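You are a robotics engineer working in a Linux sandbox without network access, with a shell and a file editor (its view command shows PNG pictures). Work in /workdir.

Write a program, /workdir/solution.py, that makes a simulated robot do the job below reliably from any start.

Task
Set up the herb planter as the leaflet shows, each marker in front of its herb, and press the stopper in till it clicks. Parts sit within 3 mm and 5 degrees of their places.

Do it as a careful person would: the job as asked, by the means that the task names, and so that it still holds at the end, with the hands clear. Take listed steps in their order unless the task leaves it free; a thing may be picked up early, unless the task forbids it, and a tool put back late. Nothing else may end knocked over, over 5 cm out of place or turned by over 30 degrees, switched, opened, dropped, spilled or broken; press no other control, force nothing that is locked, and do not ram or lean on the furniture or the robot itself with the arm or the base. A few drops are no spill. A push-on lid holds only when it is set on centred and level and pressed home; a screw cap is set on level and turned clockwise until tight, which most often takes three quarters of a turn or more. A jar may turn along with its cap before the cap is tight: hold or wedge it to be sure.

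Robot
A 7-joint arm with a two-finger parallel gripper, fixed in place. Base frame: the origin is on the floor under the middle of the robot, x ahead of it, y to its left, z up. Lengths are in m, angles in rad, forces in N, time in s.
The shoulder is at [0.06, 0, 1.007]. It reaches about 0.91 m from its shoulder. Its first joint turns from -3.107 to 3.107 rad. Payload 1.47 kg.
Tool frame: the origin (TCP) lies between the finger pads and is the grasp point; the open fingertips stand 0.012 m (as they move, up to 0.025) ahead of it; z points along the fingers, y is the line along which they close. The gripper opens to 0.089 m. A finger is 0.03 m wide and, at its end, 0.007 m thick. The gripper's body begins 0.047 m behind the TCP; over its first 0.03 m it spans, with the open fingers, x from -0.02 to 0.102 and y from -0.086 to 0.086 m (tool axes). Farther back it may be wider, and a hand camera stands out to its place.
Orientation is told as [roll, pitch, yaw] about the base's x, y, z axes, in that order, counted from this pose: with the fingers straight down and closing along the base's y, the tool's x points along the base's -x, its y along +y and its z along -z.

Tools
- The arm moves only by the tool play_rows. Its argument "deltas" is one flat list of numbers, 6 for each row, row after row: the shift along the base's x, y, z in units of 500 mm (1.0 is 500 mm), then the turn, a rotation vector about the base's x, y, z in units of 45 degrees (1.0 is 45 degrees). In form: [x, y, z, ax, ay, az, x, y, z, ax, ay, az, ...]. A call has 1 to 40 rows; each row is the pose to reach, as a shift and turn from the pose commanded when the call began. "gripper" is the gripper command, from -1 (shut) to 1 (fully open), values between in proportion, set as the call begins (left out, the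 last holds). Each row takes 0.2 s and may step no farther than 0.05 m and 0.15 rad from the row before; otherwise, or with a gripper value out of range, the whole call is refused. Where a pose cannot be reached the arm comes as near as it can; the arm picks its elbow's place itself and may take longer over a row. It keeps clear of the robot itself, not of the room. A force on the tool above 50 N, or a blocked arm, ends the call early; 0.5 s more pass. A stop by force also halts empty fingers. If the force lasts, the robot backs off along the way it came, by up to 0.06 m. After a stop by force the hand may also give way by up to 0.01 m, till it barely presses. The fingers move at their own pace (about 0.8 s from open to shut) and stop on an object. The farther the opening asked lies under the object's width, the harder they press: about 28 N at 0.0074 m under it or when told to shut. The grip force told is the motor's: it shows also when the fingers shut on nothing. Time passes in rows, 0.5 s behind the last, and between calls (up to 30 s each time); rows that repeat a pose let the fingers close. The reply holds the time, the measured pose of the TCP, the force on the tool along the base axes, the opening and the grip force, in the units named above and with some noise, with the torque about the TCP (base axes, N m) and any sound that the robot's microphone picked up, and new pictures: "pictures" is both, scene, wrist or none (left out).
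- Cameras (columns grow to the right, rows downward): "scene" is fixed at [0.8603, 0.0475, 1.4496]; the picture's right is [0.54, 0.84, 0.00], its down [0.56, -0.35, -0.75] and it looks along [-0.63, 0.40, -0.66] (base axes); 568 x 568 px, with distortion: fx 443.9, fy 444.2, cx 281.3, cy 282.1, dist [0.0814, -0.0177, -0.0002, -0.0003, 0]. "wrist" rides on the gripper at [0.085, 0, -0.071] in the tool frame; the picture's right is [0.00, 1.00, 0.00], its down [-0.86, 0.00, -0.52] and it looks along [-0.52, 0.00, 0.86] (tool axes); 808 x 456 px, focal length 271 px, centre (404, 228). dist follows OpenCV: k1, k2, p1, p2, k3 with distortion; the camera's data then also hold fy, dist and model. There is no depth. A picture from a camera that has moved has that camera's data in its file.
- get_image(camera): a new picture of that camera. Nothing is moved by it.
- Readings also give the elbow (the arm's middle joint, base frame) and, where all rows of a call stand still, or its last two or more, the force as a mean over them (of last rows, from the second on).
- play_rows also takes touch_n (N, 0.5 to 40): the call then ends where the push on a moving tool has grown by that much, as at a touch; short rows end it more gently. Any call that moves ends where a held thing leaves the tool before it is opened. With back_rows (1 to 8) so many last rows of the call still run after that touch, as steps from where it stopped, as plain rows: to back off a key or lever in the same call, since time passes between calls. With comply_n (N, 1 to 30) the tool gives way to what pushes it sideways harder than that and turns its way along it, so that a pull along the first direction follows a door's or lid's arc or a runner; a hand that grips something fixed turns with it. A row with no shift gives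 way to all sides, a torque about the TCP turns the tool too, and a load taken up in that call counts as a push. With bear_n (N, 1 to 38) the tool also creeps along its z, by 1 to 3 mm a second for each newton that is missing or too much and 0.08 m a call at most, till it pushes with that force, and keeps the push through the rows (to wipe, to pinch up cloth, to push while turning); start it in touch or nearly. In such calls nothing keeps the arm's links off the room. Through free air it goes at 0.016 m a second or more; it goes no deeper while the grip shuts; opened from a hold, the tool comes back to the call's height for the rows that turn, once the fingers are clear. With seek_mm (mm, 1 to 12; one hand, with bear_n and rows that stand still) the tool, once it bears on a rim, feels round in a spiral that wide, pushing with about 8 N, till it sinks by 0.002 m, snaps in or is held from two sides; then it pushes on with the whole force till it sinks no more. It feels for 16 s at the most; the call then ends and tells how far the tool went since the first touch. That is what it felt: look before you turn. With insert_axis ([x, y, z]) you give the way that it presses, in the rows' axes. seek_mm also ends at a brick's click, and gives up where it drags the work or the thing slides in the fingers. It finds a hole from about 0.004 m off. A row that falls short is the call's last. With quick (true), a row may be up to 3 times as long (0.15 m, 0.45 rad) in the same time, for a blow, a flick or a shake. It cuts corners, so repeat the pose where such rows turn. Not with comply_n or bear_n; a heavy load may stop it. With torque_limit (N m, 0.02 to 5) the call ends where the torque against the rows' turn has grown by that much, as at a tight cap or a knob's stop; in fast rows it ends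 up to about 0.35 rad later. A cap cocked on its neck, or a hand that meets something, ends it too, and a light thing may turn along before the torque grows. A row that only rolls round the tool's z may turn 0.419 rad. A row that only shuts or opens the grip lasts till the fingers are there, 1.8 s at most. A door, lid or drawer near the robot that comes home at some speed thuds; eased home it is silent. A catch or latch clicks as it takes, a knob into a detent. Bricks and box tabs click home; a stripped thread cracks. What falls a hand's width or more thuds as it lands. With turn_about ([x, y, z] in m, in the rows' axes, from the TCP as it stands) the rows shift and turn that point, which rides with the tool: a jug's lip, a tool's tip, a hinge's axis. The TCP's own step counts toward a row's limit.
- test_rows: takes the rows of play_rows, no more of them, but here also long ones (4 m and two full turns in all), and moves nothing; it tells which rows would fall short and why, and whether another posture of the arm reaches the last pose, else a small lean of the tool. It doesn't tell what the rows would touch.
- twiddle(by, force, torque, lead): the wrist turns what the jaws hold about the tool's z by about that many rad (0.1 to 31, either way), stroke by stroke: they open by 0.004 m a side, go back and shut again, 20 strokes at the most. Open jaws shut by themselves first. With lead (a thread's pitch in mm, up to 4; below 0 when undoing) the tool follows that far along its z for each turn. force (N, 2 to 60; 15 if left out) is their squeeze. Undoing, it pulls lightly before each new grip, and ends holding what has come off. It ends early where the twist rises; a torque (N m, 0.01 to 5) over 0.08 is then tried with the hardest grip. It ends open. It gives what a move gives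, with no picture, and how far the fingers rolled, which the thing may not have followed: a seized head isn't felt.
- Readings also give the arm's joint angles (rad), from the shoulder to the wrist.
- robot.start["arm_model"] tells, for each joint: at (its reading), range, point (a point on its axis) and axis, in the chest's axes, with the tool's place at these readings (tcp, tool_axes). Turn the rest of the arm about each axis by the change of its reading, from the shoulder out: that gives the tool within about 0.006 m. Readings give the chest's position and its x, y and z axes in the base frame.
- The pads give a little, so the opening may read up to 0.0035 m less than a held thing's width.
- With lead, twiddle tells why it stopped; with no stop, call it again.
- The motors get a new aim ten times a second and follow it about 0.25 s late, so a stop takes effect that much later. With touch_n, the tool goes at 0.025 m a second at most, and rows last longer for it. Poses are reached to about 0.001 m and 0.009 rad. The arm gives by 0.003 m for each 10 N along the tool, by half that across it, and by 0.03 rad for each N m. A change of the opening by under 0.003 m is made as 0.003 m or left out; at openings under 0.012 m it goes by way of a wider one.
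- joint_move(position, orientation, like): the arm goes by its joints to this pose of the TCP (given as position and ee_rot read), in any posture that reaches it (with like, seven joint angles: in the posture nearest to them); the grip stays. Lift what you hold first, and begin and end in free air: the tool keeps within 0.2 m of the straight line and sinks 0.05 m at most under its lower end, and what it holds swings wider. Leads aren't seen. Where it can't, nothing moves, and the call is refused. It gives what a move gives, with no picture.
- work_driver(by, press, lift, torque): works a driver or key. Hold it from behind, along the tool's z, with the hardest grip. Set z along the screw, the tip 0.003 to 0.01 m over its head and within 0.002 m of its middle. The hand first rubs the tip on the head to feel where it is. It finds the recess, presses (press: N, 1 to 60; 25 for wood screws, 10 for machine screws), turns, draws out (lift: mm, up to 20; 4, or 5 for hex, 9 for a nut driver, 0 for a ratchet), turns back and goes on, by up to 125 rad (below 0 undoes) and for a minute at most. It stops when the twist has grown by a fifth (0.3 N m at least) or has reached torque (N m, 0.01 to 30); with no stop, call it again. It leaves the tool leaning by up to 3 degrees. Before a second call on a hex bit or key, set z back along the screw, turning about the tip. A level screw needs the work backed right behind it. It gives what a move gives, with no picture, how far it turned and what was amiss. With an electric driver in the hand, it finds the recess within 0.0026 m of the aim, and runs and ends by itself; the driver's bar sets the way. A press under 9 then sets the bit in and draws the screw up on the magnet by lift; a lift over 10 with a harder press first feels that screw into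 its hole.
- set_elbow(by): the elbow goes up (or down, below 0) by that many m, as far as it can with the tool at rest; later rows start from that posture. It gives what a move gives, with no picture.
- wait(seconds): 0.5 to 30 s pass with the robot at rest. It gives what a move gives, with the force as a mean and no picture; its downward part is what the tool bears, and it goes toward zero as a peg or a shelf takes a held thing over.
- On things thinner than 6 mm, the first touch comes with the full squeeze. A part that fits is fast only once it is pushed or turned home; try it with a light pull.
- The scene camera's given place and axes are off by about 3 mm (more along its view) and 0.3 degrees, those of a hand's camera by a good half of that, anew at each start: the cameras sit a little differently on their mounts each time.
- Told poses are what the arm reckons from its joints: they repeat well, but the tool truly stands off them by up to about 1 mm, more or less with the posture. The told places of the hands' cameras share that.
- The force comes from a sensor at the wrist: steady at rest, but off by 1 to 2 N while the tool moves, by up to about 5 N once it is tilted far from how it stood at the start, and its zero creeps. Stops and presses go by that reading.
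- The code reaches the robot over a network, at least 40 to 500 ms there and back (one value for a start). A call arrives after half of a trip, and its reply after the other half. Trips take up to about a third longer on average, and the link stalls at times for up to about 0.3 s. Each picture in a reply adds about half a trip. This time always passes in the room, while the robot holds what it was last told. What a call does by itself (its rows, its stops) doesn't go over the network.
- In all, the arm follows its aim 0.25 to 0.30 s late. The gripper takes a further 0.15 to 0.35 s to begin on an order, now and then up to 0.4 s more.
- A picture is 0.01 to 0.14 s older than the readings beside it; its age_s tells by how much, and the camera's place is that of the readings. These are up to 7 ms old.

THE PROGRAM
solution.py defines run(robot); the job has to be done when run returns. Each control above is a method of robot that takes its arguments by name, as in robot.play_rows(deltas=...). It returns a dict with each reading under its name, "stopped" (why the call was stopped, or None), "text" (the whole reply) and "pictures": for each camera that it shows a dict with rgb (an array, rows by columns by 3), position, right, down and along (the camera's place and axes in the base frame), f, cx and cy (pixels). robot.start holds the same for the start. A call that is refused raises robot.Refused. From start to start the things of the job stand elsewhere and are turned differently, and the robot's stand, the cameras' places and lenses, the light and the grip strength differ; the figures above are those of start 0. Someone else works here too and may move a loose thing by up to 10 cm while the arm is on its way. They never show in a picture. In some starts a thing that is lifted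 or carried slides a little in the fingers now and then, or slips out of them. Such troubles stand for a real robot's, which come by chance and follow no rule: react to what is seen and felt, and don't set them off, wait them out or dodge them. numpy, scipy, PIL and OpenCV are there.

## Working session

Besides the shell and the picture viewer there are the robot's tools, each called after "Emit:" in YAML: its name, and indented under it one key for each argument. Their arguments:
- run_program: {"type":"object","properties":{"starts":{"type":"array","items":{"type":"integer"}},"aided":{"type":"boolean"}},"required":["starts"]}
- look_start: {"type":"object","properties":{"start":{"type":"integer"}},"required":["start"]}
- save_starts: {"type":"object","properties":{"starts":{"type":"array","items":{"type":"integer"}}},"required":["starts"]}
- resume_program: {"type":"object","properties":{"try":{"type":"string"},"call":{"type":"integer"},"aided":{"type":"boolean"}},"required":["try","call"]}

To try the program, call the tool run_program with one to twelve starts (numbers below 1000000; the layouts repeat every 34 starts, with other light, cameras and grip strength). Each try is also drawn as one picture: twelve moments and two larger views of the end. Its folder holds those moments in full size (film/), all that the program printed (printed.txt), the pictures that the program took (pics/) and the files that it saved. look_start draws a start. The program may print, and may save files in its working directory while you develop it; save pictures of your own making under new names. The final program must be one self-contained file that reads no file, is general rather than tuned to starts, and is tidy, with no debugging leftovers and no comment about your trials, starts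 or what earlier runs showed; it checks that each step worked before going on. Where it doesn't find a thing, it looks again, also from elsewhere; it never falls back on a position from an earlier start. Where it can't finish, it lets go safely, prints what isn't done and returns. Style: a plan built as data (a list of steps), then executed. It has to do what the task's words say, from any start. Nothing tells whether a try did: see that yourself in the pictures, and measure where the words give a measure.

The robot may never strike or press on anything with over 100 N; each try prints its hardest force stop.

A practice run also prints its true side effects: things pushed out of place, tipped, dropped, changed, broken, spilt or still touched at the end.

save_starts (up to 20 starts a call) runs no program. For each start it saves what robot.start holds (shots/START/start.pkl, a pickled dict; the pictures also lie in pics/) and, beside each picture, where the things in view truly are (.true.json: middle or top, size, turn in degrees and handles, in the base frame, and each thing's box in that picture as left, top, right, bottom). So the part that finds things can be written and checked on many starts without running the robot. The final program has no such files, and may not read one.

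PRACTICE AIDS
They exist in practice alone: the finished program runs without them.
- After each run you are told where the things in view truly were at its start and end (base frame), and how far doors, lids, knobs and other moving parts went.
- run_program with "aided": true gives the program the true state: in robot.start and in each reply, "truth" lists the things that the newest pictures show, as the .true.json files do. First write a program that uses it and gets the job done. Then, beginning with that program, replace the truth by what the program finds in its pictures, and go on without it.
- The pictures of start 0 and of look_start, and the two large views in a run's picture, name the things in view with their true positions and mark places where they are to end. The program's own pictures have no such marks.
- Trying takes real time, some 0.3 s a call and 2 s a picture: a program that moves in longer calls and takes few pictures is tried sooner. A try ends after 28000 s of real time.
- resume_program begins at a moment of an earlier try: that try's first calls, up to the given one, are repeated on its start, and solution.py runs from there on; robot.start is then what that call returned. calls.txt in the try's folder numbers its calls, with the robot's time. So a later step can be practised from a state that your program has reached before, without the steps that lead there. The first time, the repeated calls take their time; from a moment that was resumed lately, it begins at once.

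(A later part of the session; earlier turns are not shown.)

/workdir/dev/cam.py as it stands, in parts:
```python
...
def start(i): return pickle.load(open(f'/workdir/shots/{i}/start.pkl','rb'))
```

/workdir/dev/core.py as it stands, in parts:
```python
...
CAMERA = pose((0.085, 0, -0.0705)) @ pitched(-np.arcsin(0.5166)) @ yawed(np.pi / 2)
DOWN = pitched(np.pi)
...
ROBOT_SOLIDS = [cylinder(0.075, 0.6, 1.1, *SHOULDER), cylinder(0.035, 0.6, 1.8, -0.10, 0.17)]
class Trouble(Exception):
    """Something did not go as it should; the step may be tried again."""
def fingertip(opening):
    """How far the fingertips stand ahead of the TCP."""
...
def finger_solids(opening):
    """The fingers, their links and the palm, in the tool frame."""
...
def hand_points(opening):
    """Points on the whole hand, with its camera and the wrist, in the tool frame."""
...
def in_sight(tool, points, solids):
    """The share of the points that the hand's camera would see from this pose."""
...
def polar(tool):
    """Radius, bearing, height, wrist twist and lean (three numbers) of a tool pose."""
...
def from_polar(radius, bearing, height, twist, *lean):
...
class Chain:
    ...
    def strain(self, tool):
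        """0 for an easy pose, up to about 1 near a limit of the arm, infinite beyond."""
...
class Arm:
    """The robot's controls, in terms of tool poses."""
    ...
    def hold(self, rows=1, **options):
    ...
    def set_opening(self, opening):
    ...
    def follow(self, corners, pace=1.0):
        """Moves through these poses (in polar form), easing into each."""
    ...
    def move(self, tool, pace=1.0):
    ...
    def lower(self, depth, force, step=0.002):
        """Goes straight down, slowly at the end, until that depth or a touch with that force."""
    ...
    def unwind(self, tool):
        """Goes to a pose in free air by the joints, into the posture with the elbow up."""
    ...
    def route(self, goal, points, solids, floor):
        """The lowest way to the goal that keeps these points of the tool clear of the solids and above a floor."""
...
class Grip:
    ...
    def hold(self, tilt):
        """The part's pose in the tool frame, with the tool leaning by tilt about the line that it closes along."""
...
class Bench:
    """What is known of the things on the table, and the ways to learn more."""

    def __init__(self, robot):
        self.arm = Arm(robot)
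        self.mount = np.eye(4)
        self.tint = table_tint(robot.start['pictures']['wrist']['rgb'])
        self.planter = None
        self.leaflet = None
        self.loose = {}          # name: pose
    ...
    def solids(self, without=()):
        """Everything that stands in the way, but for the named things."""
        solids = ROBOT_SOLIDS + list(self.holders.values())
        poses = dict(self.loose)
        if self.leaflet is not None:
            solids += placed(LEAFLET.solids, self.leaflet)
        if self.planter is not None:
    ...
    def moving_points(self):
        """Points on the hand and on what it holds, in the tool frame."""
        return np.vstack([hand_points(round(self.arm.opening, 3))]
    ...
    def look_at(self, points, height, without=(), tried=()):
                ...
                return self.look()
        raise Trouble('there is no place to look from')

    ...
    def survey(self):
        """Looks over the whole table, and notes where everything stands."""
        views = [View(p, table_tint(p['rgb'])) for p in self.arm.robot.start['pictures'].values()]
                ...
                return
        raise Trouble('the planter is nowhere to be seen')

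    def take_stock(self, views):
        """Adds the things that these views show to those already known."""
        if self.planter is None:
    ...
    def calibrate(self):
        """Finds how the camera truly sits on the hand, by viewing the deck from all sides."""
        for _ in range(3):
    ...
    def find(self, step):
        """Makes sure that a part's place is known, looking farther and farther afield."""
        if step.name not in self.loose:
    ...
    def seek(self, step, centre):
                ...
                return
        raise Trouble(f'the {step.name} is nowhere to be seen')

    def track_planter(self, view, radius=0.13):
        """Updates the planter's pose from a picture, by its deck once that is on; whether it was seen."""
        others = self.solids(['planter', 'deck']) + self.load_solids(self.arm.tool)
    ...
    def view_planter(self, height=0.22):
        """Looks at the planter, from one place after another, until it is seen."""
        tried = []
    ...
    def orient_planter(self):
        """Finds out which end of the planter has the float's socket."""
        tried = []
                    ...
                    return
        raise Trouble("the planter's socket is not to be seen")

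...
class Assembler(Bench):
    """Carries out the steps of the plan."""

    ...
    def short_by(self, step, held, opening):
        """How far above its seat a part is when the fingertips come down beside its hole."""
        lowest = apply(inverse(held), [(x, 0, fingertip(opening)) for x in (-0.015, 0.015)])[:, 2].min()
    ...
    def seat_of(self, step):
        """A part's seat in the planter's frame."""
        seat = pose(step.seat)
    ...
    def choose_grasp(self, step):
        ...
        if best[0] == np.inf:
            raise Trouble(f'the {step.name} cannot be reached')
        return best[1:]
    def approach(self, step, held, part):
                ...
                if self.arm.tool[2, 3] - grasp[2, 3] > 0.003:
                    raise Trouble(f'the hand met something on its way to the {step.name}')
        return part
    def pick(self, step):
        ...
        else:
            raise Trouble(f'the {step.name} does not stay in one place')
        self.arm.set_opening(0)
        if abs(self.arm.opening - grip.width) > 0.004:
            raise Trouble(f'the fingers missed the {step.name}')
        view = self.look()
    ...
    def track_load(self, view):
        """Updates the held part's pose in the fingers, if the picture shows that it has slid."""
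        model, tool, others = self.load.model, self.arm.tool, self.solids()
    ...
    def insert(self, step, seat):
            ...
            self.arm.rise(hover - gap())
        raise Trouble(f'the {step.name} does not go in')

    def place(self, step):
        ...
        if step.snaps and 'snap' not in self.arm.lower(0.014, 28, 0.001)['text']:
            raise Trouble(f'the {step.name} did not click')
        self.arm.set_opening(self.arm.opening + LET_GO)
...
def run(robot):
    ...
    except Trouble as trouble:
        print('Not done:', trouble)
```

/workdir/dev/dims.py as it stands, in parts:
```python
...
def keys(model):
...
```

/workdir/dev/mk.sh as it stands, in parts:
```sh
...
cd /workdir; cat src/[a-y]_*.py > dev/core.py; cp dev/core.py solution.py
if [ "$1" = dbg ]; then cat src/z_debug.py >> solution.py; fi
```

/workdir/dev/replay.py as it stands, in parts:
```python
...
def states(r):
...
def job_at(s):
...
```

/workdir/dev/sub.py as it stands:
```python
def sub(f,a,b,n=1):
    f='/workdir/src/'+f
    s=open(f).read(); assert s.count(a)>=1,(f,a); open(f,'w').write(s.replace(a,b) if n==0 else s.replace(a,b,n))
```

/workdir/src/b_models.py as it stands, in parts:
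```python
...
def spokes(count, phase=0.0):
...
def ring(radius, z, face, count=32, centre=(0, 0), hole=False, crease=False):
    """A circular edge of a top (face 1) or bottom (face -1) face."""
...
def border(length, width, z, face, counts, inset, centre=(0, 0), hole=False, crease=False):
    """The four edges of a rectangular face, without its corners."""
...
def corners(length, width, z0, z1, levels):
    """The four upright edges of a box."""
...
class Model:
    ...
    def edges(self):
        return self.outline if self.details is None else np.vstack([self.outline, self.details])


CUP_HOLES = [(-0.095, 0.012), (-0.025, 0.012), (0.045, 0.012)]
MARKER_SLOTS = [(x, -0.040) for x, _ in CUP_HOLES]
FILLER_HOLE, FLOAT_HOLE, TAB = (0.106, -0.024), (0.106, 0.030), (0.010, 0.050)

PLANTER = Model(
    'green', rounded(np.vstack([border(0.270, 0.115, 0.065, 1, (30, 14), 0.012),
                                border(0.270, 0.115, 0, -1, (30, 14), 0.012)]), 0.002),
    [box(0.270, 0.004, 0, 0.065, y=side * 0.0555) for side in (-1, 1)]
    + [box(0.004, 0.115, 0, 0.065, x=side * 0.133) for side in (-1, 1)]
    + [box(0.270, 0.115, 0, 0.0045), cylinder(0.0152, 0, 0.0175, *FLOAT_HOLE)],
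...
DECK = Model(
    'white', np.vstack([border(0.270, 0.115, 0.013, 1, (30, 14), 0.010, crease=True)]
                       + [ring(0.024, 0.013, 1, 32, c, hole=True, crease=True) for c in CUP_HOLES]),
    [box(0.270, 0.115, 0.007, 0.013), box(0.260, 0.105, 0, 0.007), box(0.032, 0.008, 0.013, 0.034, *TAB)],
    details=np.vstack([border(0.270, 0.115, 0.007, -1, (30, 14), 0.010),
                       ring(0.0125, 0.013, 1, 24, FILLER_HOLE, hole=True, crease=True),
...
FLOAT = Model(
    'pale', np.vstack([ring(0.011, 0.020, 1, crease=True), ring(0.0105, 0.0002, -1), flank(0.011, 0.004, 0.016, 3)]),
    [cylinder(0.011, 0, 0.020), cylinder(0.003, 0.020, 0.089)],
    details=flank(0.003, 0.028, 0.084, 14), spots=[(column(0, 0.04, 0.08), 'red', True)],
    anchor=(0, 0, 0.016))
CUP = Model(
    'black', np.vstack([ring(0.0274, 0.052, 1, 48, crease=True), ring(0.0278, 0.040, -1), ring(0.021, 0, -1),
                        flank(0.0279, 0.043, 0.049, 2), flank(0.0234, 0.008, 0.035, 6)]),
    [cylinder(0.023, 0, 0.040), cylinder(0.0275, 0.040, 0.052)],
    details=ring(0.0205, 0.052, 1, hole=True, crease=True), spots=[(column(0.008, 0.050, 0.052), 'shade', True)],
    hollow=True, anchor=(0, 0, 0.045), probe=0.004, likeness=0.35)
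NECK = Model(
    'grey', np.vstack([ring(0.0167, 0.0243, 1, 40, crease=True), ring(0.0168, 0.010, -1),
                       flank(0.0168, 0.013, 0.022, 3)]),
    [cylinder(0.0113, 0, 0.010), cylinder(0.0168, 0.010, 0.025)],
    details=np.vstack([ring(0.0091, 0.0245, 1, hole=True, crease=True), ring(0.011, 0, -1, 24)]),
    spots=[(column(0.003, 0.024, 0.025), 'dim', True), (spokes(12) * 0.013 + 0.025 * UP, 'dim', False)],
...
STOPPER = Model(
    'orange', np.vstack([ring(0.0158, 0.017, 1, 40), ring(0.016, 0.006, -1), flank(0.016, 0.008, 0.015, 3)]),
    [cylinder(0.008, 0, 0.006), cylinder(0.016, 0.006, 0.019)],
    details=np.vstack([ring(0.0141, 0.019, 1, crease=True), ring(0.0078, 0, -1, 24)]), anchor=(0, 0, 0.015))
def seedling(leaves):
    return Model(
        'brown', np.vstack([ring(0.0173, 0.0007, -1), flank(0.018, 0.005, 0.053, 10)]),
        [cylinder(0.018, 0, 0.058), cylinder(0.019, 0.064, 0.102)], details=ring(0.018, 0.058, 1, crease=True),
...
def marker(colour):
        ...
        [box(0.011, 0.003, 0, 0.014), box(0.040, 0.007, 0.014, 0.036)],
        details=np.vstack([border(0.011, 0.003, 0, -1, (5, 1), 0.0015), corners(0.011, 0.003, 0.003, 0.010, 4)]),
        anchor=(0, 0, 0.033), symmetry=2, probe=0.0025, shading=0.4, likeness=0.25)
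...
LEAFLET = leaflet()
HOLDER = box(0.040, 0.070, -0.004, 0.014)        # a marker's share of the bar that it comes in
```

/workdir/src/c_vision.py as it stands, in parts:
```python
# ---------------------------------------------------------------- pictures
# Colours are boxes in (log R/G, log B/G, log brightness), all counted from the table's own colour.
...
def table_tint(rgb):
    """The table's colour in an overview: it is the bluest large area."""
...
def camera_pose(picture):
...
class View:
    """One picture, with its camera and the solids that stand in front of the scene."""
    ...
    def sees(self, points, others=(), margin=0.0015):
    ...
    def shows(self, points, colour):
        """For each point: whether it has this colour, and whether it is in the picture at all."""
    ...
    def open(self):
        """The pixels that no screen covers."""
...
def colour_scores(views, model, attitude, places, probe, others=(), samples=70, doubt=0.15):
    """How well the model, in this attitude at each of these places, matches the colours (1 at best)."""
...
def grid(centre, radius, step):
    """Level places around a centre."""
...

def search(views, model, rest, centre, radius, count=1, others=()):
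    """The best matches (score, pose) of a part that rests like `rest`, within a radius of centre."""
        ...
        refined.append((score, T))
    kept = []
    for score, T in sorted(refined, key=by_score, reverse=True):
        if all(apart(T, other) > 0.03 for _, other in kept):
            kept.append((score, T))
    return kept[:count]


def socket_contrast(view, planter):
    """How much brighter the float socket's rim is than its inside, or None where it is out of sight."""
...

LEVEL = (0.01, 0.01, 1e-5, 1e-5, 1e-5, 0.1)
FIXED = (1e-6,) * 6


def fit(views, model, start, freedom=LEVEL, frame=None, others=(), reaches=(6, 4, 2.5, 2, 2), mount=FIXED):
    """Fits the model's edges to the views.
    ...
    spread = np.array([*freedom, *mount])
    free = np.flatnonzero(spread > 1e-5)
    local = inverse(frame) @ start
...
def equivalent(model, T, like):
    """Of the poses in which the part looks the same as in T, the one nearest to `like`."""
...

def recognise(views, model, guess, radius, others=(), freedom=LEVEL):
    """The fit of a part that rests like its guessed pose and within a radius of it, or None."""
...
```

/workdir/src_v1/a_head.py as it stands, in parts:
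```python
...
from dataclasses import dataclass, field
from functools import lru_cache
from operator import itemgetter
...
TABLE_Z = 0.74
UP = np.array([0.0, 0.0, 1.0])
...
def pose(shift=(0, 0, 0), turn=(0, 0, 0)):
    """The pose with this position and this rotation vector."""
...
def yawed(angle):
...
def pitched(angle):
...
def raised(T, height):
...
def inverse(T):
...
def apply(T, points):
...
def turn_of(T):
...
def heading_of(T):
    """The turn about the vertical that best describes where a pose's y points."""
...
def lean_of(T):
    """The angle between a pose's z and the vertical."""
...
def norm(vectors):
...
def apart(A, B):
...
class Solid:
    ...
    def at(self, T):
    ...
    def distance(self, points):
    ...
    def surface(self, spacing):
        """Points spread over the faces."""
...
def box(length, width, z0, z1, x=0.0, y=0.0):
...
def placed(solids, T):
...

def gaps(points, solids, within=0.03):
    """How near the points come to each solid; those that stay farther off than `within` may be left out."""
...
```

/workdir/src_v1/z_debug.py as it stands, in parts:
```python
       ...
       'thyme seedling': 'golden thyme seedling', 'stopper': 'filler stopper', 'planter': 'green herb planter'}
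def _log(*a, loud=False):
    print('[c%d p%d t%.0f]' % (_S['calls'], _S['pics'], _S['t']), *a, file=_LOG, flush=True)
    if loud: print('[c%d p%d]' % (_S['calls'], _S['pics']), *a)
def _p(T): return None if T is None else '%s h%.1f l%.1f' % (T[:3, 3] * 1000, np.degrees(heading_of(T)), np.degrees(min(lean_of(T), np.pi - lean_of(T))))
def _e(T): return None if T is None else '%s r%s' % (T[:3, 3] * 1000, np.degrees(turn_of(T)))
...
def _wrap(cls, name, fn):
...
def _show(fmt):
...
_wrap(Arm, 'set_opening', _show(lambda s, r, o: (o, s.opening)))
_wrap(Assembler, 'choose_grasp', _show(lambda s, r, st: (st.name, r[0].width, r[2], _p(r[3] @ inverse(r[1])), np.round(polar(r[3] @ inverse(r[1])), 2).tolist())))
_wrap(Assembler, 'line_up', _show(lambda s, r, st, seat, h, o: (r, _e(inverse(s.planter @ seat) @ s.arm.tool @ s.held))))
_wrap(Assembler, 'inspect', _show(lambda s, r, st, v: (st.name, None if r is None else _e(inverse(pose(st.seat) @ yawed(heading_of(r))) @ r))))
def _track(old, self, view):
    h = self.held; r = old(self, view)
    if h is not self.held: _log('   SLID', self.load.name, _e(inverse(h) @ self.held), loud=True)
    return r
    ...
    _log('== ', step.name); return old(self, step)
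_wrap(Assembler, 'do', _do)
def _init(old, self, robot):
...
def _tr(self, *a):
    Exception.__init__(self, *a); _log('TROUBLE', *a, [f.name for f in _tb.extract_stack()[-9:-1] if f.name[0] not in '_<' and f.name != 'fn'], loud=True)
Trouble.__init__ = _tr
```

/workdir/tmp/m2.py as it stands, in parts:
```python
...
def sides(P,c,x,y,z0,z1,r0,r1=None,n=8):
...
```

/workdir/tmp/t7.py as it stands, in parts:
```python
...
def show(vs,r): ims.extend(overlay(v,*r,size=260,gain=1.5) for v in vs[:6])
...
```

View /workdir/tmp/a.png

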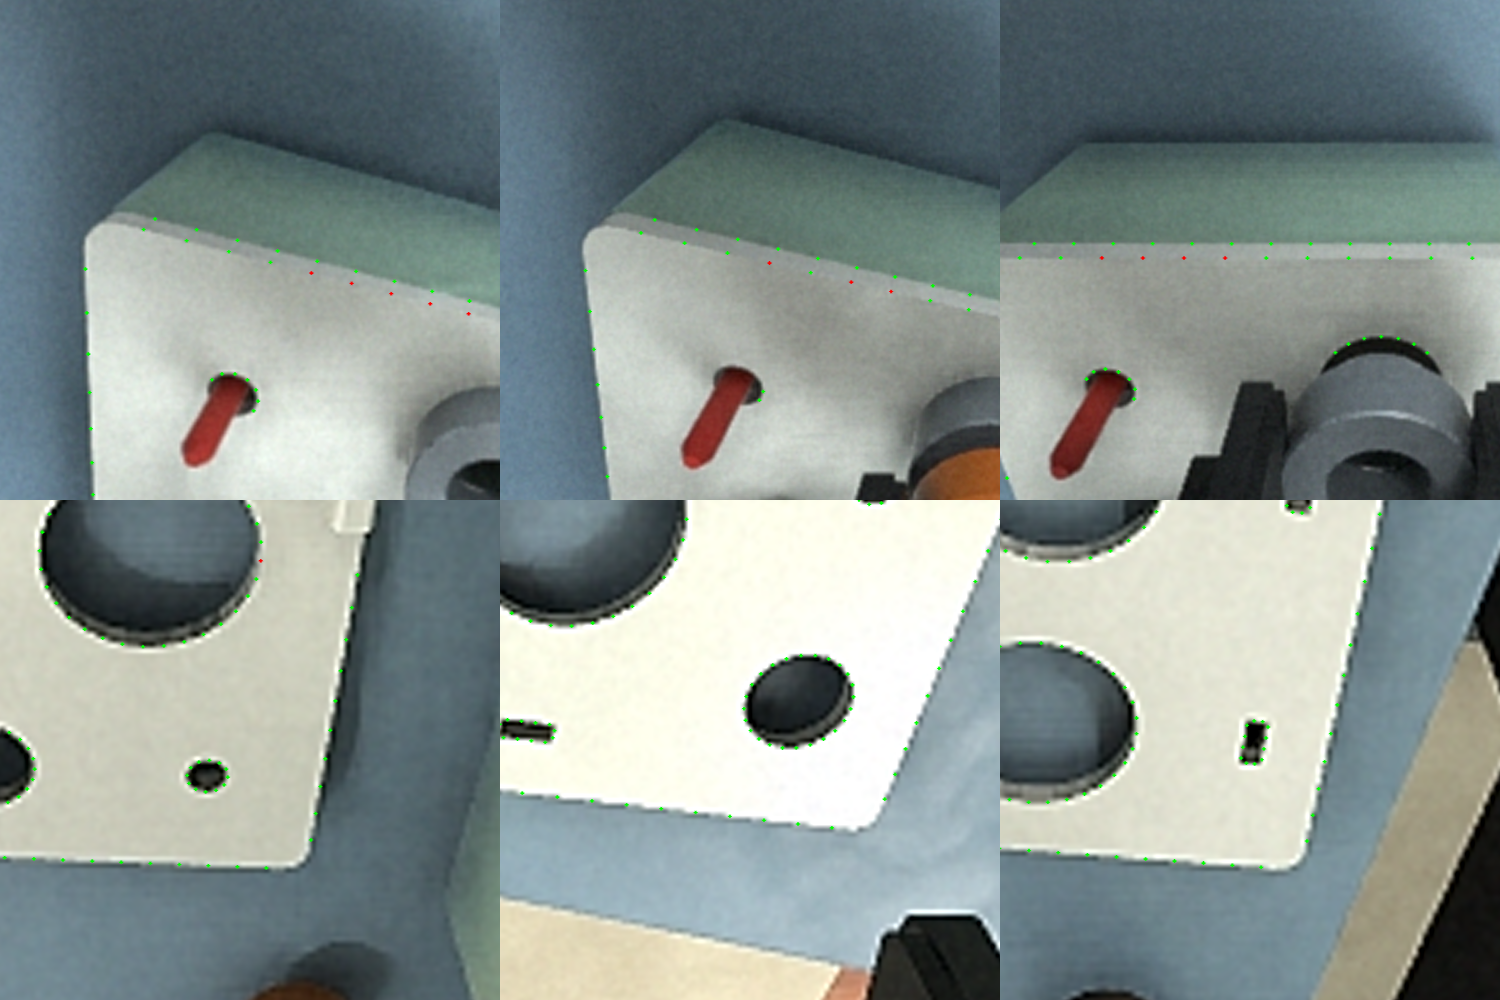

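```bash
cd /workdir && cat > src/e_plan.py <<'E'


# ---------------------------------------------------------------- the plan

TILTS = np.radians([*range(-48, 49, 6), -90, 90])


@dataclass
class Grip:
    """Where the pads take a part, in the part's frame."""
    width: float                 # of the part between the pads
    low: float                   # the pads may touch it between these heights
    high: float
    at: tuple = (0, 0)
    turn: float = 0.0            # 0: the fingers close along the part's y
    breadth: float = 0.0         # of the faces that the pads touch
    cost: float = 0.0

    def holds(self):
        """Costs and poses of the part in the tool frame, with the tool leaning about the line that it closes along.

        A part that lies on its side needs a strong lean, and pads that reach only a little past its middle.
        """
        frame, tip = pose((*self.at, 0), (0, 0, self.turn)), fingertip(self.width)
        face = box(self.breadth + 1e-6, 1e-6, self.low, self.high).at(frame).surface(0.001)
        for tilt in TILTS:
            sin, cos = abs(np.sin(tilt)), np.cos(tilt)
            shifts = [(0, 0)]
            if sin > 0.6:
                shifts += [(0.012 * sin + 0.015 * cos - past, deeper) for past in (0.012, 0.006, 0.002)
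                           for deeper in (0, 0.006)]
            for aside, deeper in shifts:
                pads = pose((np.sign(tilt) * aside, 0, self.low - deeper + 0.012 * cos + 0.015 * sin), (0, tilt, 0))
                held = inverse(frame @ pads @ DOWN @ pose((0, 0, 0.012 - tip)))
                x, _, z = apply(held, face).T
                covered = face[(np.abs(x) < 0.0145) & (z < tip - 0.0005), 2]
                if len(covered) and np.ptp(covered) > 0.0055:
                    yield self.cost + 2.5 * abs(tilt) + 100 * (aside + deeper) + 0.5 * bool(aside), held


@dataclass
class Step:
    """A part and its seat, in the planter's frame: x towards the filler, y towards the deck's tab."""
    name: str
    model: Model
    seat: tuple
    depth: float                 # how far the part goes into its hole
    play: float                  # its room to each side in there
    grips: list
    rest: float = 0.0            # its height over the table as it comes
    hover: float = 0.0           # the height over the seat where it is lined up, if that is well above its hole
    host: str = None             # the earlier part that has its hole, if that part has play itself
    snaps: bool = False


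HERBS = [('rosemary', 'dark leaves', 'blue'), ('basil', 'purple leaves', 'purple'), ('thyme', 'golden leaves', 'yellow')]
TAB_GRIPS = [Grip(0.008, 0.016, 0.034, TAB, turn) for turn in (0, np.pi)]
MARKER_GRIPS = [Grip(0.007, 0.018, 0.036), Grip(0.040, 0.018, 0.036, turn=np.pi / 2, breadth=0.006, cost=1.0)]

PLAN = [
    Step('float', FLOAT, (*FLOAT_HOLE, 0.0045), 0.013, 0.0012, [Grip(0.006, 0.064, 0.088)]),
    Step('deck', DECK, (0, 0, 0.058), 0.007, 0.0016, TAB_GRIPS, hover=0.033),
    *[Step(f'{herb} cup', CUP, (*hole, 0.031), 0.040, 0.002, [Grip(0.055, 0.040, 0.052)])
      for (herb, _, _), hole in zip(HERBS, CUP_HOLES)],
    *[Step(f'{herb} seedling', seedling(leaves), (*hole, 0.035), 0.048, 0.0024, [Grip(0.036, 0.042, 0.058)])
      for (herb, leaves, _), hole in zip(HERBS, CUP_HOLES)],
    *[Step(f'{herb} marker', marker(colour), (*slot, 0.057), 0.014, 0.0008, MARKER_GRIPS, rest=0.004)
      for (herb, _, colour), slot in zip(HERBS, MARKER_SLOTS)],
    Step('filler neck', NECK, (*FILLER_HOLE, 0.061), 0.010, 0.0009, [Grip(0.034, 0.012, 0.024)]),
    Step('stopper', STOPPER, (*FILLER_HOLE, 0.080), 0.006, 0.0009, [Grip(0.032, 0.008, 0.017)],
         host='filler neck', snaps=True),
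]
STEPS = {step.name: step for step in PLAN}
E
cat > src/f_job.py <<'E'


# ---------------------------------------------------------------- looking around

CARRY_Z = TABLE_Z + 0.117        # what travels stays above the tallest loose part
DECK_Z = TABLE_Z + 0.071
DECK_FIT = (0.01, 0.01, 0.0005, 0.002, 0.002, 0.1)
MOUNT_ERROR = (0.002, 0.002, 0.004, 0.005, 0.005, 0.005)
SURVEY = np.radians((-50, -20, 10, 40))


def survey_pose(bearing, twist):
    return from_polar(0.52, np.clip(bearing, -1.9, 1.9), TABLE_Z + 0.32, twist)


def levelled(T, height):
    return pose((*T[:2, 3], height), (0, 0, heading_of(T)))


def resting(model, tilt, support):
    """A pose of the part, tipped by this angle, on a surface at this height."""
    attitude = pose(turn=(tilt, 0, 0))
    return raised(attitude, support - extent(placed(model.solids, attitude))[0])


class Bench:
    """What is known of the things on the table, and the ways to learn more."""

    def __init__(self, robot):
        self.arm = Arm(robot)
        self.mount = np.eye(4)
        self.tint = table_tint(robot.start['pictures']['wrist']['rgb'])
        self.planter = None
        self.leaflet = None
        self.loose = {}          # name: pose
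        self.lost = {}           # name: the place where it was last known to be
        self.holders = {}        # name: solid
        self.fitted = {}         # name: pose in the planter's frame
        self.load = None         # the step whose part is in the fingers
        self.held = None         # that part's pose in the tool frame

    def solids(self, without=()):
        """Everything that stands in the way, but for the named things."""
        solids = ROBOT_SOLIDS + list(self.holders.values())
        poses = dict(self.loose)
        if self.leaflet is not None:
            solids += placed(LEAFLET.solids, self.leaflet)
        if self.planter is not None:
            poses.update({name: self.planter @ T for name, T in self.fitted.items()})
            solids += [] if 'planter' in without else placed(PLANTER.solids, self.planter)
        for name in sorted(poses.keys() - set(without)):
            solids += placed(STEPS[name].model.solids, poses[name])
        return solids

    def load_solids(self, tool):
        return placed(self.load.model.solids, tool @ self.held) if self.load else []

    def moving_points(self):
        """Points on the hand and on what it holds, in the tool frame."""
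        return np.vstack([hand_points(round(self.arm.opening, 3))]
                         + [solid.surface(0.012) for solid in self.load_solids(np.eye(4))])

    def travel(self, goal):
        floor = CARRY_Z if apart(goal, self.arm.tool) > 0.03 else 0
        self.arm.follow(self.arm.route(goal, self.moving_points(), self.solids(), floor), 0.8 if self.load else 1.1)

    def view_of(self, picture):
        tool = camera_pose(picture) @ inverse(CAMERA)
        view = View(picture, self.tint, placed(finger_solids(self.arm.opening), tool))
        view.camera = view.told @ self.mount
        return view

    def picture(self):
        return self.arm.hold(pictures='wrist')['pictures']['wrist']

    def look(self):
        return self.view_of(self.picture())

    def look_at(self, points, height, without=(), tried=()):
        """Takes a picture from where these points show best, and from elsewhere than the views already tried."""
        points = points[::1 + len(points) // 60]
        solids, body, now = self.solids(), self.moving_points(), polar(self.arm.tool)
        lean = now[4:] if self.load else (0, 0, 0)
        screens = finger_solids(self.arm.opening) + self.load_solids(np.eye(4))
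        others = [solid for solid in self.solids(without) if solid.distance(points).min() < 0.15]
        choices = []
        for place in grid(points.mean(0), 0.13, 0.065):
            radius, bearing = polar(pose(place))[:2]
            for twist in np.radians(range(-120, 121, 30)):
                tool = from_polar(np.clip(radius, 0.30, 0.64), bearing, TABLE_Z + height, twist, *lean)
                eye = (tool @ CAMERA)[:3, 3]
                cost = norm(eye - points).mean() + 0.02 * abs(twist - now[3])
                cost += sum(np.exp(-norm(eye - view.eye) / 0.08) for view in tried)
                choices.append((cost - in_sight(tool, points, placed(screens, tool) + others), tool))
        for _, tool in sorted(choices, key=by_score):
            if gaps(apply(tool, body), solids).min() > 0.02 and self.arm.chain.strain(tool) < 1:
                self.travel(tool)
                return self.look()
        raise Trouble('there is no place to look from')

    def look_around(self, centre, radius, height, count):
        """Views of a stretch of the table from several sides."""
        views = []
        for _ in range(count):
            views.append(self.look_at(grid(centre, radius, radius / 3), height, tried=views))
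        return views

    def sweep(self, bearing, twist):
        """Pictures of the table to both sides of a bearing, from high up."""
        pictures = []
        for offset in SURVEY * np.sign(twist):
            self.travel(survey_pose(bearing + offset, twist))
            pictures.append(self.picture())
        self.tint = np.median([table_tint(picture['rgb']) for picture in pictures], 0)
        return [self.view_of(picture) for picture in pictures]

    def spot(self, views, model, centre, radius, rest=0.0):
        """The rough pose of an upright thing that looks like this model and is not yet known, or None."""
        matches = search(views, model, pose((0, 0, TABLE_Z + rest)), centre, radius, 1, self.solids())
        return next((T for score, T in matches if score > model.likeness), None)

    def note(self, step, T):
        self.loose[step.name] = T
        if step.rest and lean_of(T) < 0.1 and abs(T[2, 3] - TABLE_Z - step.rest) < 0.002:
            self.holders[step.name] = HOLDER.at(T)

    def survey(self):
        """Looks over the whole table, and notes where everything stands."""
        views = [View(picture, table_tint(picture['rgb'])) for picture in self.arm.robot.start['pictures'].values()]
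        glimpse = self.spot(views, PLANTER, (0.3, 0.1), 0.8)
        bearing = polar(self.arm.tool if glimpse is None else glimpse)[1]
        self.arm.unwind(survey_pose(bearing + SURVEY[0], np.pi / 2))
        for turn, shift in enumerate((0, 0, -0.9, 1.1)):
            bearing = bearing if self.planter is None else polar(self.planter)[1] - shift
            self.take_stock(self.sweep(bearing + shift, np.pi / 2 * (-1) ** turn))
            if self.planter is not None and (turn or self.leaflet is not None and len(self.loose) == len(PLAN)):
                return
        raise Trouble('the planter is nowhere to be seen')

    def take_stock(self, views):
        """Adds the things that these views show to those already known."""
        if self.planter is None:
            self.planter = self.spot(views, PLANTER, (0.3, 0.1), 0.8)
        if self.planter is None:
            return
        centre = self.planter[:3, 3]
        if self.leaflet is None:
            T = self.spot(views, LEAFLET, centre, 0.45)
            if T is not None:
                self.leaflet = fit(views, LEAFLET, T, (0.03, 0.03, 0, 0, 0, 0.1), reaches=(12, 8, 5, 3)).pose
        for step in PLAN:
            T = None if step.name in self.loose else self.spot(views, step.model, centre, 0.7, step.rest)
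            if T is not None:
                self.note(step, T)

    def calibrate(self):
        """Finds how the camera truly sits on the hand, by viewing the deck from all sides."""
        self.find(STEPS['deck'])
        radius, bearing = polar(self.loose['deck'])[:2]
        views = []
        for twist in np.array((2.3, 0.8, -0.8, -2.3)) * np.sign(polar(self.arm.tool)[3]):
            self.travel(from_polar(np.clip(radius, 0.34, 0.55), bearing, TABLE_Z + 0.19, twist) @ pose((0.025, 0, 0)))
            views.append(self.look())
        seen = recognise(views[-1:], DECK, self.loose['deck'], 0.13, freedom=(0.01, 0.01, 0.003, 0.005, 0.005, 0.1))
        if not seen:
            self.lose('deck')
            raise Trouble('the deck is not where it was')
        self.loose['deck'] = levelled(seen.pose, TABLE_Z)
        seen = fit(views, DECK, self.loose['deck'], (0.01, 0.01, 0, 0.001, 0.001, 0.1),
                   reaches=(9, 6, 4, 2.5, 2, 2), mount=MOUNT_ERROR)
        if seen.quality < 0.85:
            raise Trouble('the views of the deck do not agree')
        self.mount = self.mount @ seen.mount
        self.loose['deck'] = levelled(seen.pose, TABLE_Z)

    def lose(self, name):
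        self.lost[name] = self.loose.pop(name)[:3, 3]

    def find(self, step):
        """Makes sure that a part's place is known, looking farther and farther afield."""
        if step.name in self.loose:
            return
        centre = np.array([*self.lost.get(step.name, self.planter[:3, 3])[:2], TABLE_Z + 0.03])
        bearing = polar(self.planter)[1]
        if step.name in self.lost and self.pick_out(step, self.look_around(centre, 0.13, 0.22, 3), centre, 0.22):
            return
        for shift, twist in ((0, np.pi / 2), (0, -np.pi / 2), (-0.9, np.pi / 2), (0.9, -np.pi / 2)):
            if self.pick_out(step, self.sweep(bearing + shift, twist), centre, 0.8):
                return
        raise Trouble(f'the {step.name} is nowhere to be seen')

    def pick_out(self, step, views, centre, radius):
        """Looks closely at the best matches for a part in these views; whether one of them is that part."""
        model, matches = step.model, []
        for tilt in (0,) if model is DECK else (0, np.pi / 2):
            table = resting(model, tilt, TABLE_Z + (0 if tilt else step.rest))
            matches += search(views, model, table, centre, radius, 2, self.solids())
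            matches += search(views, model, resting(model, tilt, DECK_Z), self.planter[:3, 3], 0.14, 1, self.solids())
        for score, T in distinct(matches)[:3]:
            if score > 0.25 * model.likeness:
                anchor = apply(T, model.anchor)
                close = self.look_around(anchor, max(model.size, 0.03), anchor[2] - TABLE_Z + 0.13, 3)
                seen = identify(close, model, anchor, self.solids())
                if seen:
                    self.note(step, levelled(seen.pose, seen.pose[2, 3]) if lean_of(seen.pose) < 0.05 else seen.pose)
                    return True
        return False

    def track_planter(self, view, radius=0.13):
        """Updates the planter's pose from a picture, by its deck once that is on; whether it was seen."""
        others = self.solids(['planter', 'deck']) + self.load_solids(self.arm.tool)
        if 'deck' in self.fitted:
            deck = self.fitted['deck']
            seen = recognise([view], DECK, levelled(self.planter, TABLE_Z) @ deck, radius, others, DECK_FIT)
        else:
            deck = np.eye(4)
            seen = recognise([view], PLANTER, self.planter, radius, others)
        if seen:
            self.planter = seen.pose @ inverse(deck)
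        return seen is not None

    def view_planter(self, height=0.22):
        """Looks at the planter, from one place after another, until it is seen."""
        views = []
        for attempt in range(4):
            rim = PLANTER.outline[PLANTER.outline[:, 2] > 0.03, :3] + 0.008 * UP
            views.append(self.look_at(apply(self.planter, rim), height + 0.04 * attempt, tried=views))
            if self.track_planter(views[-1], 0.13 * (1 + attempt)):
                return views[-1]
        raise Trouble('the planter is nowhere to be seen')

    def orient_planter(self):
        """Finds out which end of the planter has the float's socket."""
        views = []
        for _ in range(4):
            ends = [self.planter @ yawed(turn) for turn in (0, np.pi)]
            rims = np.vstack([apply(T, spokes(12) * 0.02 + (*FLOAT_HOLE, 0.02)) for T in ends])
            views.append(self.look_at(rims, 0.19, tried=views))
            view = views[-1] if self.track_planter(views[-1]) else self.view_planter()
            for turn in (0, np.pi):
                if (socket_contrast(view, self.planter @ yawed(turn)) or 0) > 0.16:
                    self.planter = self.planter @ yawed(turn)
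                    return
        raise Trouble("the planter's socket is not to be seen")

    def inspect(self, step, views):
        """Whether these views show a part properly in its seat; notes how it truly sits."""
        seat = pose(step.seat) @ yawed(heading_of(self.fitted[step.name]))
        others = self.solids([step.name])
        seen = fit(views, step.model, self.planter @ seat, (step.play, step.play, 0.002, 0.02, 0.02, 0.03), others=others)
        found = inverse(self.planter) @ seen.pose
        error = inverse(seat) @ found
        if (seen.quality < 0.55 or seen.points < 16 or not has_colours(views, step.model, seen.pose, others)
                or norm(error[:2, 3]) > step.play + 0.0015 or abs(error[2, 3]) > 0.0025 or lean_of(error) > 0.07):
            return False
        if step.model is not DECK:
            self.fitted[step.name] = found
        return True

    def confirm(self, step, views):
        """Whether a part is in its seat, by these views or by further ones."""
        views = list(views)
        top = step.model.edges[:, :3][step.model.edges[:, 2] + step.seat[2] > min(0.07, step.seat[2] + 0.015)]
        for _ in range(3):
            if views and self.inspect(step, views):
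                return True
            points = apply(self.planter @ self.fitted[step.name], top)
            views = views[-1:] + [self.look_at(points, 0.17, [step.name], views)]
            self.track_planter(views[-1])
        return self.inspect(step, views)


# ---------------------------------------------------------------- choosing how to hold a part

MAX_LEAN = np.radians(55)
SPARES = ((0.020, 0.0), (0.010, 1.0))    # by how much the fingers stand wider on their way down, and its cost
LET_GO = 0.009                           # by how much they open to let a part go
NO_WAY = (np.inf, None)


def spins(model):
    count = model.symmetry or 24
    return [yawed(2 * np.pi * k / count) for k in range(count)]


def short_by(step, held, opening):
    """How far above its seat a part is when the fingertips come down beside its hole."""
    lowest = apply(inverse(held), [(x, 0, fingertip(opening)) for x in (-0.015, 0.015)])[:, 2].min()
    return max(step.depth - lowest, 0)


class Planner(Bench):
    """Weighs the ways to take a part and to put it down.  Each choice comes as (cost, pose of the part)."""

    def __init__(self, robot):
        super().__init__(robot)
        self.failed = []         # tool poses at which something went wrong

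    def best_of(self, step, choices, held, opening, watched):
        """The choice that leaves the hand most room, suits the arm and lets the camera see the watched points."""
        solids, hand, rough = self.solids([step.name]), hand_points(round(opening, 3)), []
        for cost, part in choices:
            tool = part @ inverse(held)
            if -tool[2, 2] < np.cos(MAX_LEAN):
                continue
            points = apply(tool, hand)
            room = gaps(points, solids) if points[:, 2].min() > TABLE_Z + 0.001 else np.zeros(1)
            if room.min() > 0.0005:
                cost += 3 * (np.maximum(1 - room / 0.016, 0) ** 2).sum()
                cost += 2 * (1 - in_sight(raised(tool, 0.04), watched, solids))
                alike = np.array([T[:3, 1] @ tool[:3, 1] for T in self.failed if apart(T, tool) < 0.05])
                rough.append((cost + (alike ** 8 * (3 + alike)).sum(), part, tool))
        best = NO_WAY
        for cost, part, tool in sorted(rough, key=by_score):
            if cost < best[0]:
                lifted = raised(tool, max(CARRY_Z - part[2, 3], 0.02))
                best = min(best, (cost + max(map(self.arm.chain.strain, (tool, lifted))), part), key=by_score)
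        return best

    def best_pick(self, step, held, opening):
        """The part where it is, spun as suits the hand."""
        part = self.loose[step.name]
        watched = apply(part, step.model.outline[::8, :3]) + 0.003 * UP
        return self.best_of(step, [(0, part @ spin) for spin in spins(step.model)], held, opening, watched)

    def seat_of(self, step):
        """A part's seat in the planter's frame."""
        return pose((*self.fitted[step.host][:2, 3], step.seat[2]) if step.host else step.seat)

    def best_seat(self, step, held, width):
        """The part just above its seat, spun as suits the hand."""
        short = short_by(step, held, width)
        if short > step.depth - 0.003:
            return NO_WAY
        seat = raised(self.planter @ self.seat_of(step), short + 0.002)
        watched = apply(self.planter, DECK.outline[::5, :3] + (0, 0, 0.060))
        return self.best_of(step, [(0, seat @ spin) for spin in spins(step.model)], held, width + LET_GO, watched)

    def bare_places(self, step):
        """A few places within easy reach where the table is bare enough for this part."""
        bearing = polar(self.planter)[1]
        views, ranked = self.sweep(bearing, np.pi / 2), []
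        for radius in (0.36, 0.42, 0.48, 0.54):
            for offset in np.linspace(-1, 1, 17):
                place = from_polar(radius, bearing + offset, TABLE_Z, 0)[:3, 3]
                disc = grid(place, step.model.size + 0.04, 0.01)
                bare = np.any([np.all(view.shows(disc, 'table'), 0) for view in views], 0).mean()
                room = gaps(place[None] + 0.02 * UP, self.solids([step.name]), 0.2).min()
                if bare > 0.93:
                    ranked.append((10 * bare + 5 * room - 4 * abs(radius - 0.48), pose(place)))
        return [T[:3, 3] for _, T in distinct(ranked, 0.1)[:3]]

    def best_stop(self, step, held, width, places):
        """The part on the table: upright if it can be, else on its side with its top towards the arm."""
        choices = []
        for place in places:
            outwards = pose((*place[:2], 0), (0, 0, polar(pose(place))[1] - np.pi / 2))
            lying = [outwards @ yawed(turn) @ resting(step.model, np.pi / 2, TABLE_Z) for turn in (-0.5, 0, 0.5)]
            choices += [(4, T @ spin) for T in lying if step.model is not DECK for spin in spins(step.model)]
            choices += [(0, outwards @ pose((0, 0, TABLE_Z), (0, 0, turn))) for turn in np.arange(12) * np.pi / 6
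                        if not step.rest]
        return self.best_of(step, choices, held, width + LET_GO, np.array(places))

    def choose_grasp(self, step, destination):
        """The width, hold, opening and pose of the part that suit both the taking and the destination, or None."""
        best = NO_WAY
        for cost, grip, held in sorted(((cost, grip, held) for grip in step.grips for cost, held in grip.holds()),
                                       key=by_score):
            putting = None
            for spare, extra in SPARES:
                if cost + extra + (putting or 0) < best[0]:
                    taking, part = self.best_pick(step, held, grip.width + spare)
                    if cost + extra + taking < best[0]:
                        putting = destination(step, held, grip.width)[0] if putting is None else putting
                        best = min(best, (cost + extra + taking + putting, (grip.width, held, grip.width + spare, part)),
                                   key=by_score)
        return best[1]


# ---------------------------------------------------------------- handling the parts

STEADY = (0.0001, 0.0001, 0.0001, 0.001, 0.001, 0.001)
SLID = (0.0001, 0.0001, 0.004, 0.001, 0.001, 0.001)
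SWUNG = (0.001, 0.0002, 0.004, 0.003, 0.12, 0.003)
FEELERS = [np.zeros(3), np.zeros(3), *(0.001 * spokes(4)), *(0.002 * spokes(6))]     # aims around a hole, in turn


class Assembler(Planner):
    """Carries out the steps of the plan."""

    def __init__(self, robot):
        super().__init__(robot)
        self.width = 0.0         # the opening at which the load was gripped
        self.done = []           # names of the steps that are done and checked

    def approach(self, step, held, part):
        """Lowers the open hand around a part, looking on the way.  None, if the part has been moved."""
        tips = apply(part @ inverse(held), hand_points(round(self.arm.opening, 3)))[:, 2].min()
        above = extent(placed(step.model.solids, part))[1] + 0.012 - tips
        self.travel(raised(part @ inverse(held), max(CARRY_Z - tips, above)))
        for height in (above, 0) if CARRY_Z - tips > above + 0.012 else (0,):
            seen = recognise([self.look()], step.model, part, 0.13, self.solids([step.name]))
            if not seen:
                self.lose(step.name)
                return None
            self.note(step, seen.pose)
            if apart(seen.pose, part) > 0.012 or norm(turn_of(seen.pose @ inverse(part))) > 0.2:
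                return None
            part = seen.pose
            grasp = part @ inverse(held)
            self.arm.move(raised(grasp, self.arm.tool[2, 3] - grasp[2, 3]))
            self.arm.lower(self.arm.tool[2, 3] - grasp[2, 3] - height, 4, 0.003)
            if self.arm.tool[2, 3] - grasp[2, 3] > height + 0.003:
                self.failed.append(grasp)
                raise Trouble(f'the hand met something on its way to the {step.name}')
        return part

    def pick(self, step):
        """Takes a part so that it can go straight into its seat, or failing that, so that it can be put down better."""
        for _ in range(4):
            self.find(step)
            grasp = self.choose_grasp(step, self.best_seat)
            if not grasp:
                places = self.bare_places(step)
                grasp = places and self.choose_grasp(step, partial(self.best_stop, places=places))
            if not grasp:
                self.lose(step.name)
                raise Trouble(f'the {step.name} cannot be reached')
            width, held, opening, part = grasp
            self.arm.set_opening(opening)
            part = self.approach(step, held, part)
            if part is not None:
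                return self.grip(step, width, part)
            self.back_off()
        raise Trouble(f'the {step.name} does not stay in one place')

    def grip(self, step, width, part):
        """Shuts the fingers on a part, measures how it sits in them and lifts it."""
        opening = self.arm.opening
        self.arm.set_opening(0)
        seen = fit([self.look()], step.model, part, (0.002, 0.002, 0.0003, 0.002, 0.002, 0.03),
                   others=self.solids([step.name]))
        if abs(self.arm.opening - width) > 0.004 or seen.quality < 0.3:
            self.arm.set_opening(opening)
            self.failed.append(self.arm.tool)
            raise Trouble(f'the fingers missed the {step.name}')
        del self.loose[step.name]
        self.load, self.held, self.width = step, inverse(self.arm.tool) @ seen.pose, self.arm.opening
        self.back_off()

    def track_load(self, view):
        """Updates the held part's pose in the fingers, if the picture shows that it has slid."""
        if self.arm.opening < self.width - 0.003:
            raise Trouble(f'the {self.load.name} slipped out')
        model, tool, others = self.load.model, self.arm.tool, self.solids()
        part = tool @ self.held
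        pads = pose(apply(tool, (0, 0, fingertip(self.arm.opening) - 0.008)), (0, 0, heading_of(tool)))
        quality = fit([view], model, part, STEADY, pads, others, (2, 2)).quality
        for freedom, enough, gain in ((SLID, 0.85, 0.12), (SWUNG, 0.6, 0.2)):
            if quality < enough:
                best = max((fit([view], model, raised(part, -slide), freedom, pads, others)
                            for slide in (0, 0.003, 0.006, 0.010, 0.014)), key=lambda seen: seen.quality)
                if best.quality > max(quality + gain, 0.5):
                    self.held, quality = inverse(tool) @ best.pose, best.quality

    def watch(self, step):
        """Takes a picture with the part over its seat, and updates where both of them are."""
        before, view = self.planter, self.look()
        self.track_load(view)
        if step.model is not DECK and (not self.track_planter(view) or apart(before, self.planter) > 0.01):
            self.back_off()
            self.view_planter()
            raise Trouble('the planter is not where it was')
        if step.host:
            self.inspect(STEPS[step.host], [view])

    def misfit(self, step, spin):
        """The held part's pose, counted from its seat."""
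        return inverse(self.planter @ self.seat_of(step) @ spin) @ self.arm.tool @ self.held

    def line_up(self, step, spin, offset):
        """Brings the held part to an offset from its seat, by what the pictures show."""
        points = step.model.outline[:, :3]
        for _ in range(4):
            self.arm.move(self.planter @ self.seat_of(step) @ spin @ pose(offset) @ inverse(self.held), 0.5)
            self.watch(step)
            errors = apply(self.misfit(step, spin), points) - points - offset
            if norm(errors[:, :2]).max() < max(0.55 * step.play, 0.0008):
                return

    def insert(self, step, spin):
        """Lowers the held part into its hole, feeling around if it stands on the rim."""
        hover = max(step.depth + 0.004, step.hover)
        for aim in FEELERS:
            self.line_up(step, spin, aim + hover * UP)
            short = short_by(step, self.held, self.arm.opening)
            self.arm.lower(self.misfit(step, spin)[2, 3] - short + 0.002, 5)
            height = self.misfit(step, spin)[2, 3]
            if height < short + (0.0035 if step.snaps else 0.0025):
                return
            self.arm.rise(max(hover - height, 0.003))
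        self.back_off()
        self.set_down()
        raise Trouble(f'the {step.name} does not go in')

    def place(self, step):
        """Puts the held part in its seat; whether it has clicked."""
        if step.model is DECK:
            self.view_planter(0.19)
        goal = self.best_seat(step, self.held, self.arm.opening)[1]
        if goal is None:
            self.set_down()
            raise Trouble(f'the {step.name} needs another grip')
        spin = yawed(heading_of(inverse(self.planter) @ goal))
        self.travel(raised(goal, CARRY_Z - goal[2, 3]) @ inverse(self.held))
        self.watch(step)
        self.insert(step, spin)
        in_reach = short_by(step, self.held, self.arm.opening) == 0
        clicked = step.snaps and in_reach and 'snap' in self.arm.lower(0.012, 28, 0.001)['text']
        self.fitted[step.name] = self.seat_of(step) @ spin
        self.let_go()
        return clicked

    def press(self, step):
        """Presses a seated part home with the tips of the shut fingers; whether it has clicked."""
        top = self.planter @ raised(self.fitted[step.name], extent(step.model.solids)[1])
        choices = []
        for tilt in TILTS[np.abs(TILTS) < 0.4]:
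            tips = inverse(pitched(tilt) @ DOWN @ pose((0.015 * np.sign(tilt) * (abs(tilt) > 0.01), 0, -fingertip(0))))
            cost, T = self.best_of(step, [(5 * abs(tilt), top @ spin) for spin in spins(step.model)], tips, 0, top[None, :3, 3])
            choices += [(cost, T @ inverse(tips))] if T is not None else []
        if not choices:
            raise Trouble(f'the {step.name} cannot be reached')
        tool = min(choices, key=by_score)[1]
        self.arm.set_opening(0)
        self.travel(raised(tool, 0.05))
        self.arm.lower(0.045, 4)
        clicked = 'snap' in self.arm.lower(0.022, 36, 0.001)['text']
        self.back_off()
        return clicked

    def set_down(self):
        """Puts the held part on a bare place of the table."""
        step = self.load
        places = self.bare_places(step)
        goal = self.best_stop(step, self.held, self.arm.opening, places)[1] if places else None
        if goal is None:
            raise Trouble(f'there is no place to put the {step.name} down')
        lift = CARRY_Z - TABLE_Z
        self.travel(raised(goal, lift) @ inverse(self.held))
        self.track_load(self.look())
        self.arm.move(raised(goal, lift) @ inverse(self.held))
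        self.arm.lower(lift + 0.003, 3)
        self.note(step, goal)
        self.let_go()

    def let_go(self):
        self.load = None
        self.arm.set_opening(self.arm.opening + LET_GO)
        self.back_off()

    def back_off(self):
        """Takes the hand, with what it holds, straight up and out from among the parts."""
        points = apply(self.arm.tool, self.moving_points())
        low = points[points[:, 2] < TABLE_Z + 0.15]
        if len(low):
            near = [solid for solid in self.solids() if solid.distance(low).min() < 0.04]
            tops = [extent([solid])[1] + 0.012 for solid in near]
            lift = max([CARRY_Z] + [top for top in tops if top < TABLE_Z + 0.16]) - low[:, 2].min()
            if lift > 0.001:
                self.arm.rise(lift)

    def recover(self):
        """Finds out whether the part is still held after a trouble, and gets the hand into free air."""
        self.arm.hold(3)
        if self.load and self.arm.opening < self.width - 0.003:
            step, part, self.load = self.load, self.arm.tool @ self.held, None
            self.lost[step.name] = part[:3, 3]
            seat = equivalent(step.model, self.planter @ self.seat_of(step), part)
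            if norm((seat - part)[:2, 3]) < 0.02:
                self.fitted[step.name] = inverse(self.planter) @ seat
            self.arm.set_opening(self.width + LET_GO)
        self.back_off()

    def complete(self, step):
        """Does what remains to be done of a step, and checks the result."""
        clicked = False
        if step.name not in self.fitted:
            if not self.load:
                self.pick(step)
            clicked = self.place(step)
        view = self.look()
        if step.model is not DECK:
            self.track_planter(view)
        if not clicked and not self.confirm(step, [view]):
            self.lost[step.name] = (self.planter @ self.fitted.pop(step.name))[:3, 3]
            raise Trouble(f'the {step.name} is not in its seat')
        if step.snaps and not clicked and not self.press(step):
            raise Trouble(f'the {step.name} did not click')
        self.failed.clear()
        self.done.append(step.name)

    def review(self):
        """Looks the finished planter over from two sides, and strikes off what is not in its seat."""
        views = [self.view_planter(0.19)]
        views.append(self.look_at(apply(self.planter, [step.seat[:2] + (0.09,) for step in PLAN]), 0.19, STEPS, views))
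        for step in PLAN[1:]:
            if not self.confirm(step, views):
                self.done.remove(step.name)

    def persist(self, action, *arguments, attempts=8):
        """Does something, recovering from troubles and trying again."""
        for attempt in range(attempts):
            try:
                if attempt:
                    self.recover()
                return action(*arguments)
            except Trouble:
                if attempt == attempts - 1:
                    raise

    def withdraw(self):
        """Puts down whatever is still held, and takes the hand well clear."""
        if self.load:
            try:
                self.persist(lambda: self.load and self.set_down(), attempts=2)
            except Trouble:
                self.arm.lower(0.3, 3, 0.003)
                self.let_go()
        self.back_off()
        radius, bearing, height, twist = polar(self.arm.tool)[:4]
        self.travel(from_polar(np.clip(radius, 0.35, 0.5), bearing, max(height, TABLE_Z + 0.25), twist))


def run(robot):
    job = Assembler(robot)
    try:
        for stage in (job.survey, job.calibrate, job.orient_planter):
            job.persist(stage, attempts=4)
        for step in PLAN:
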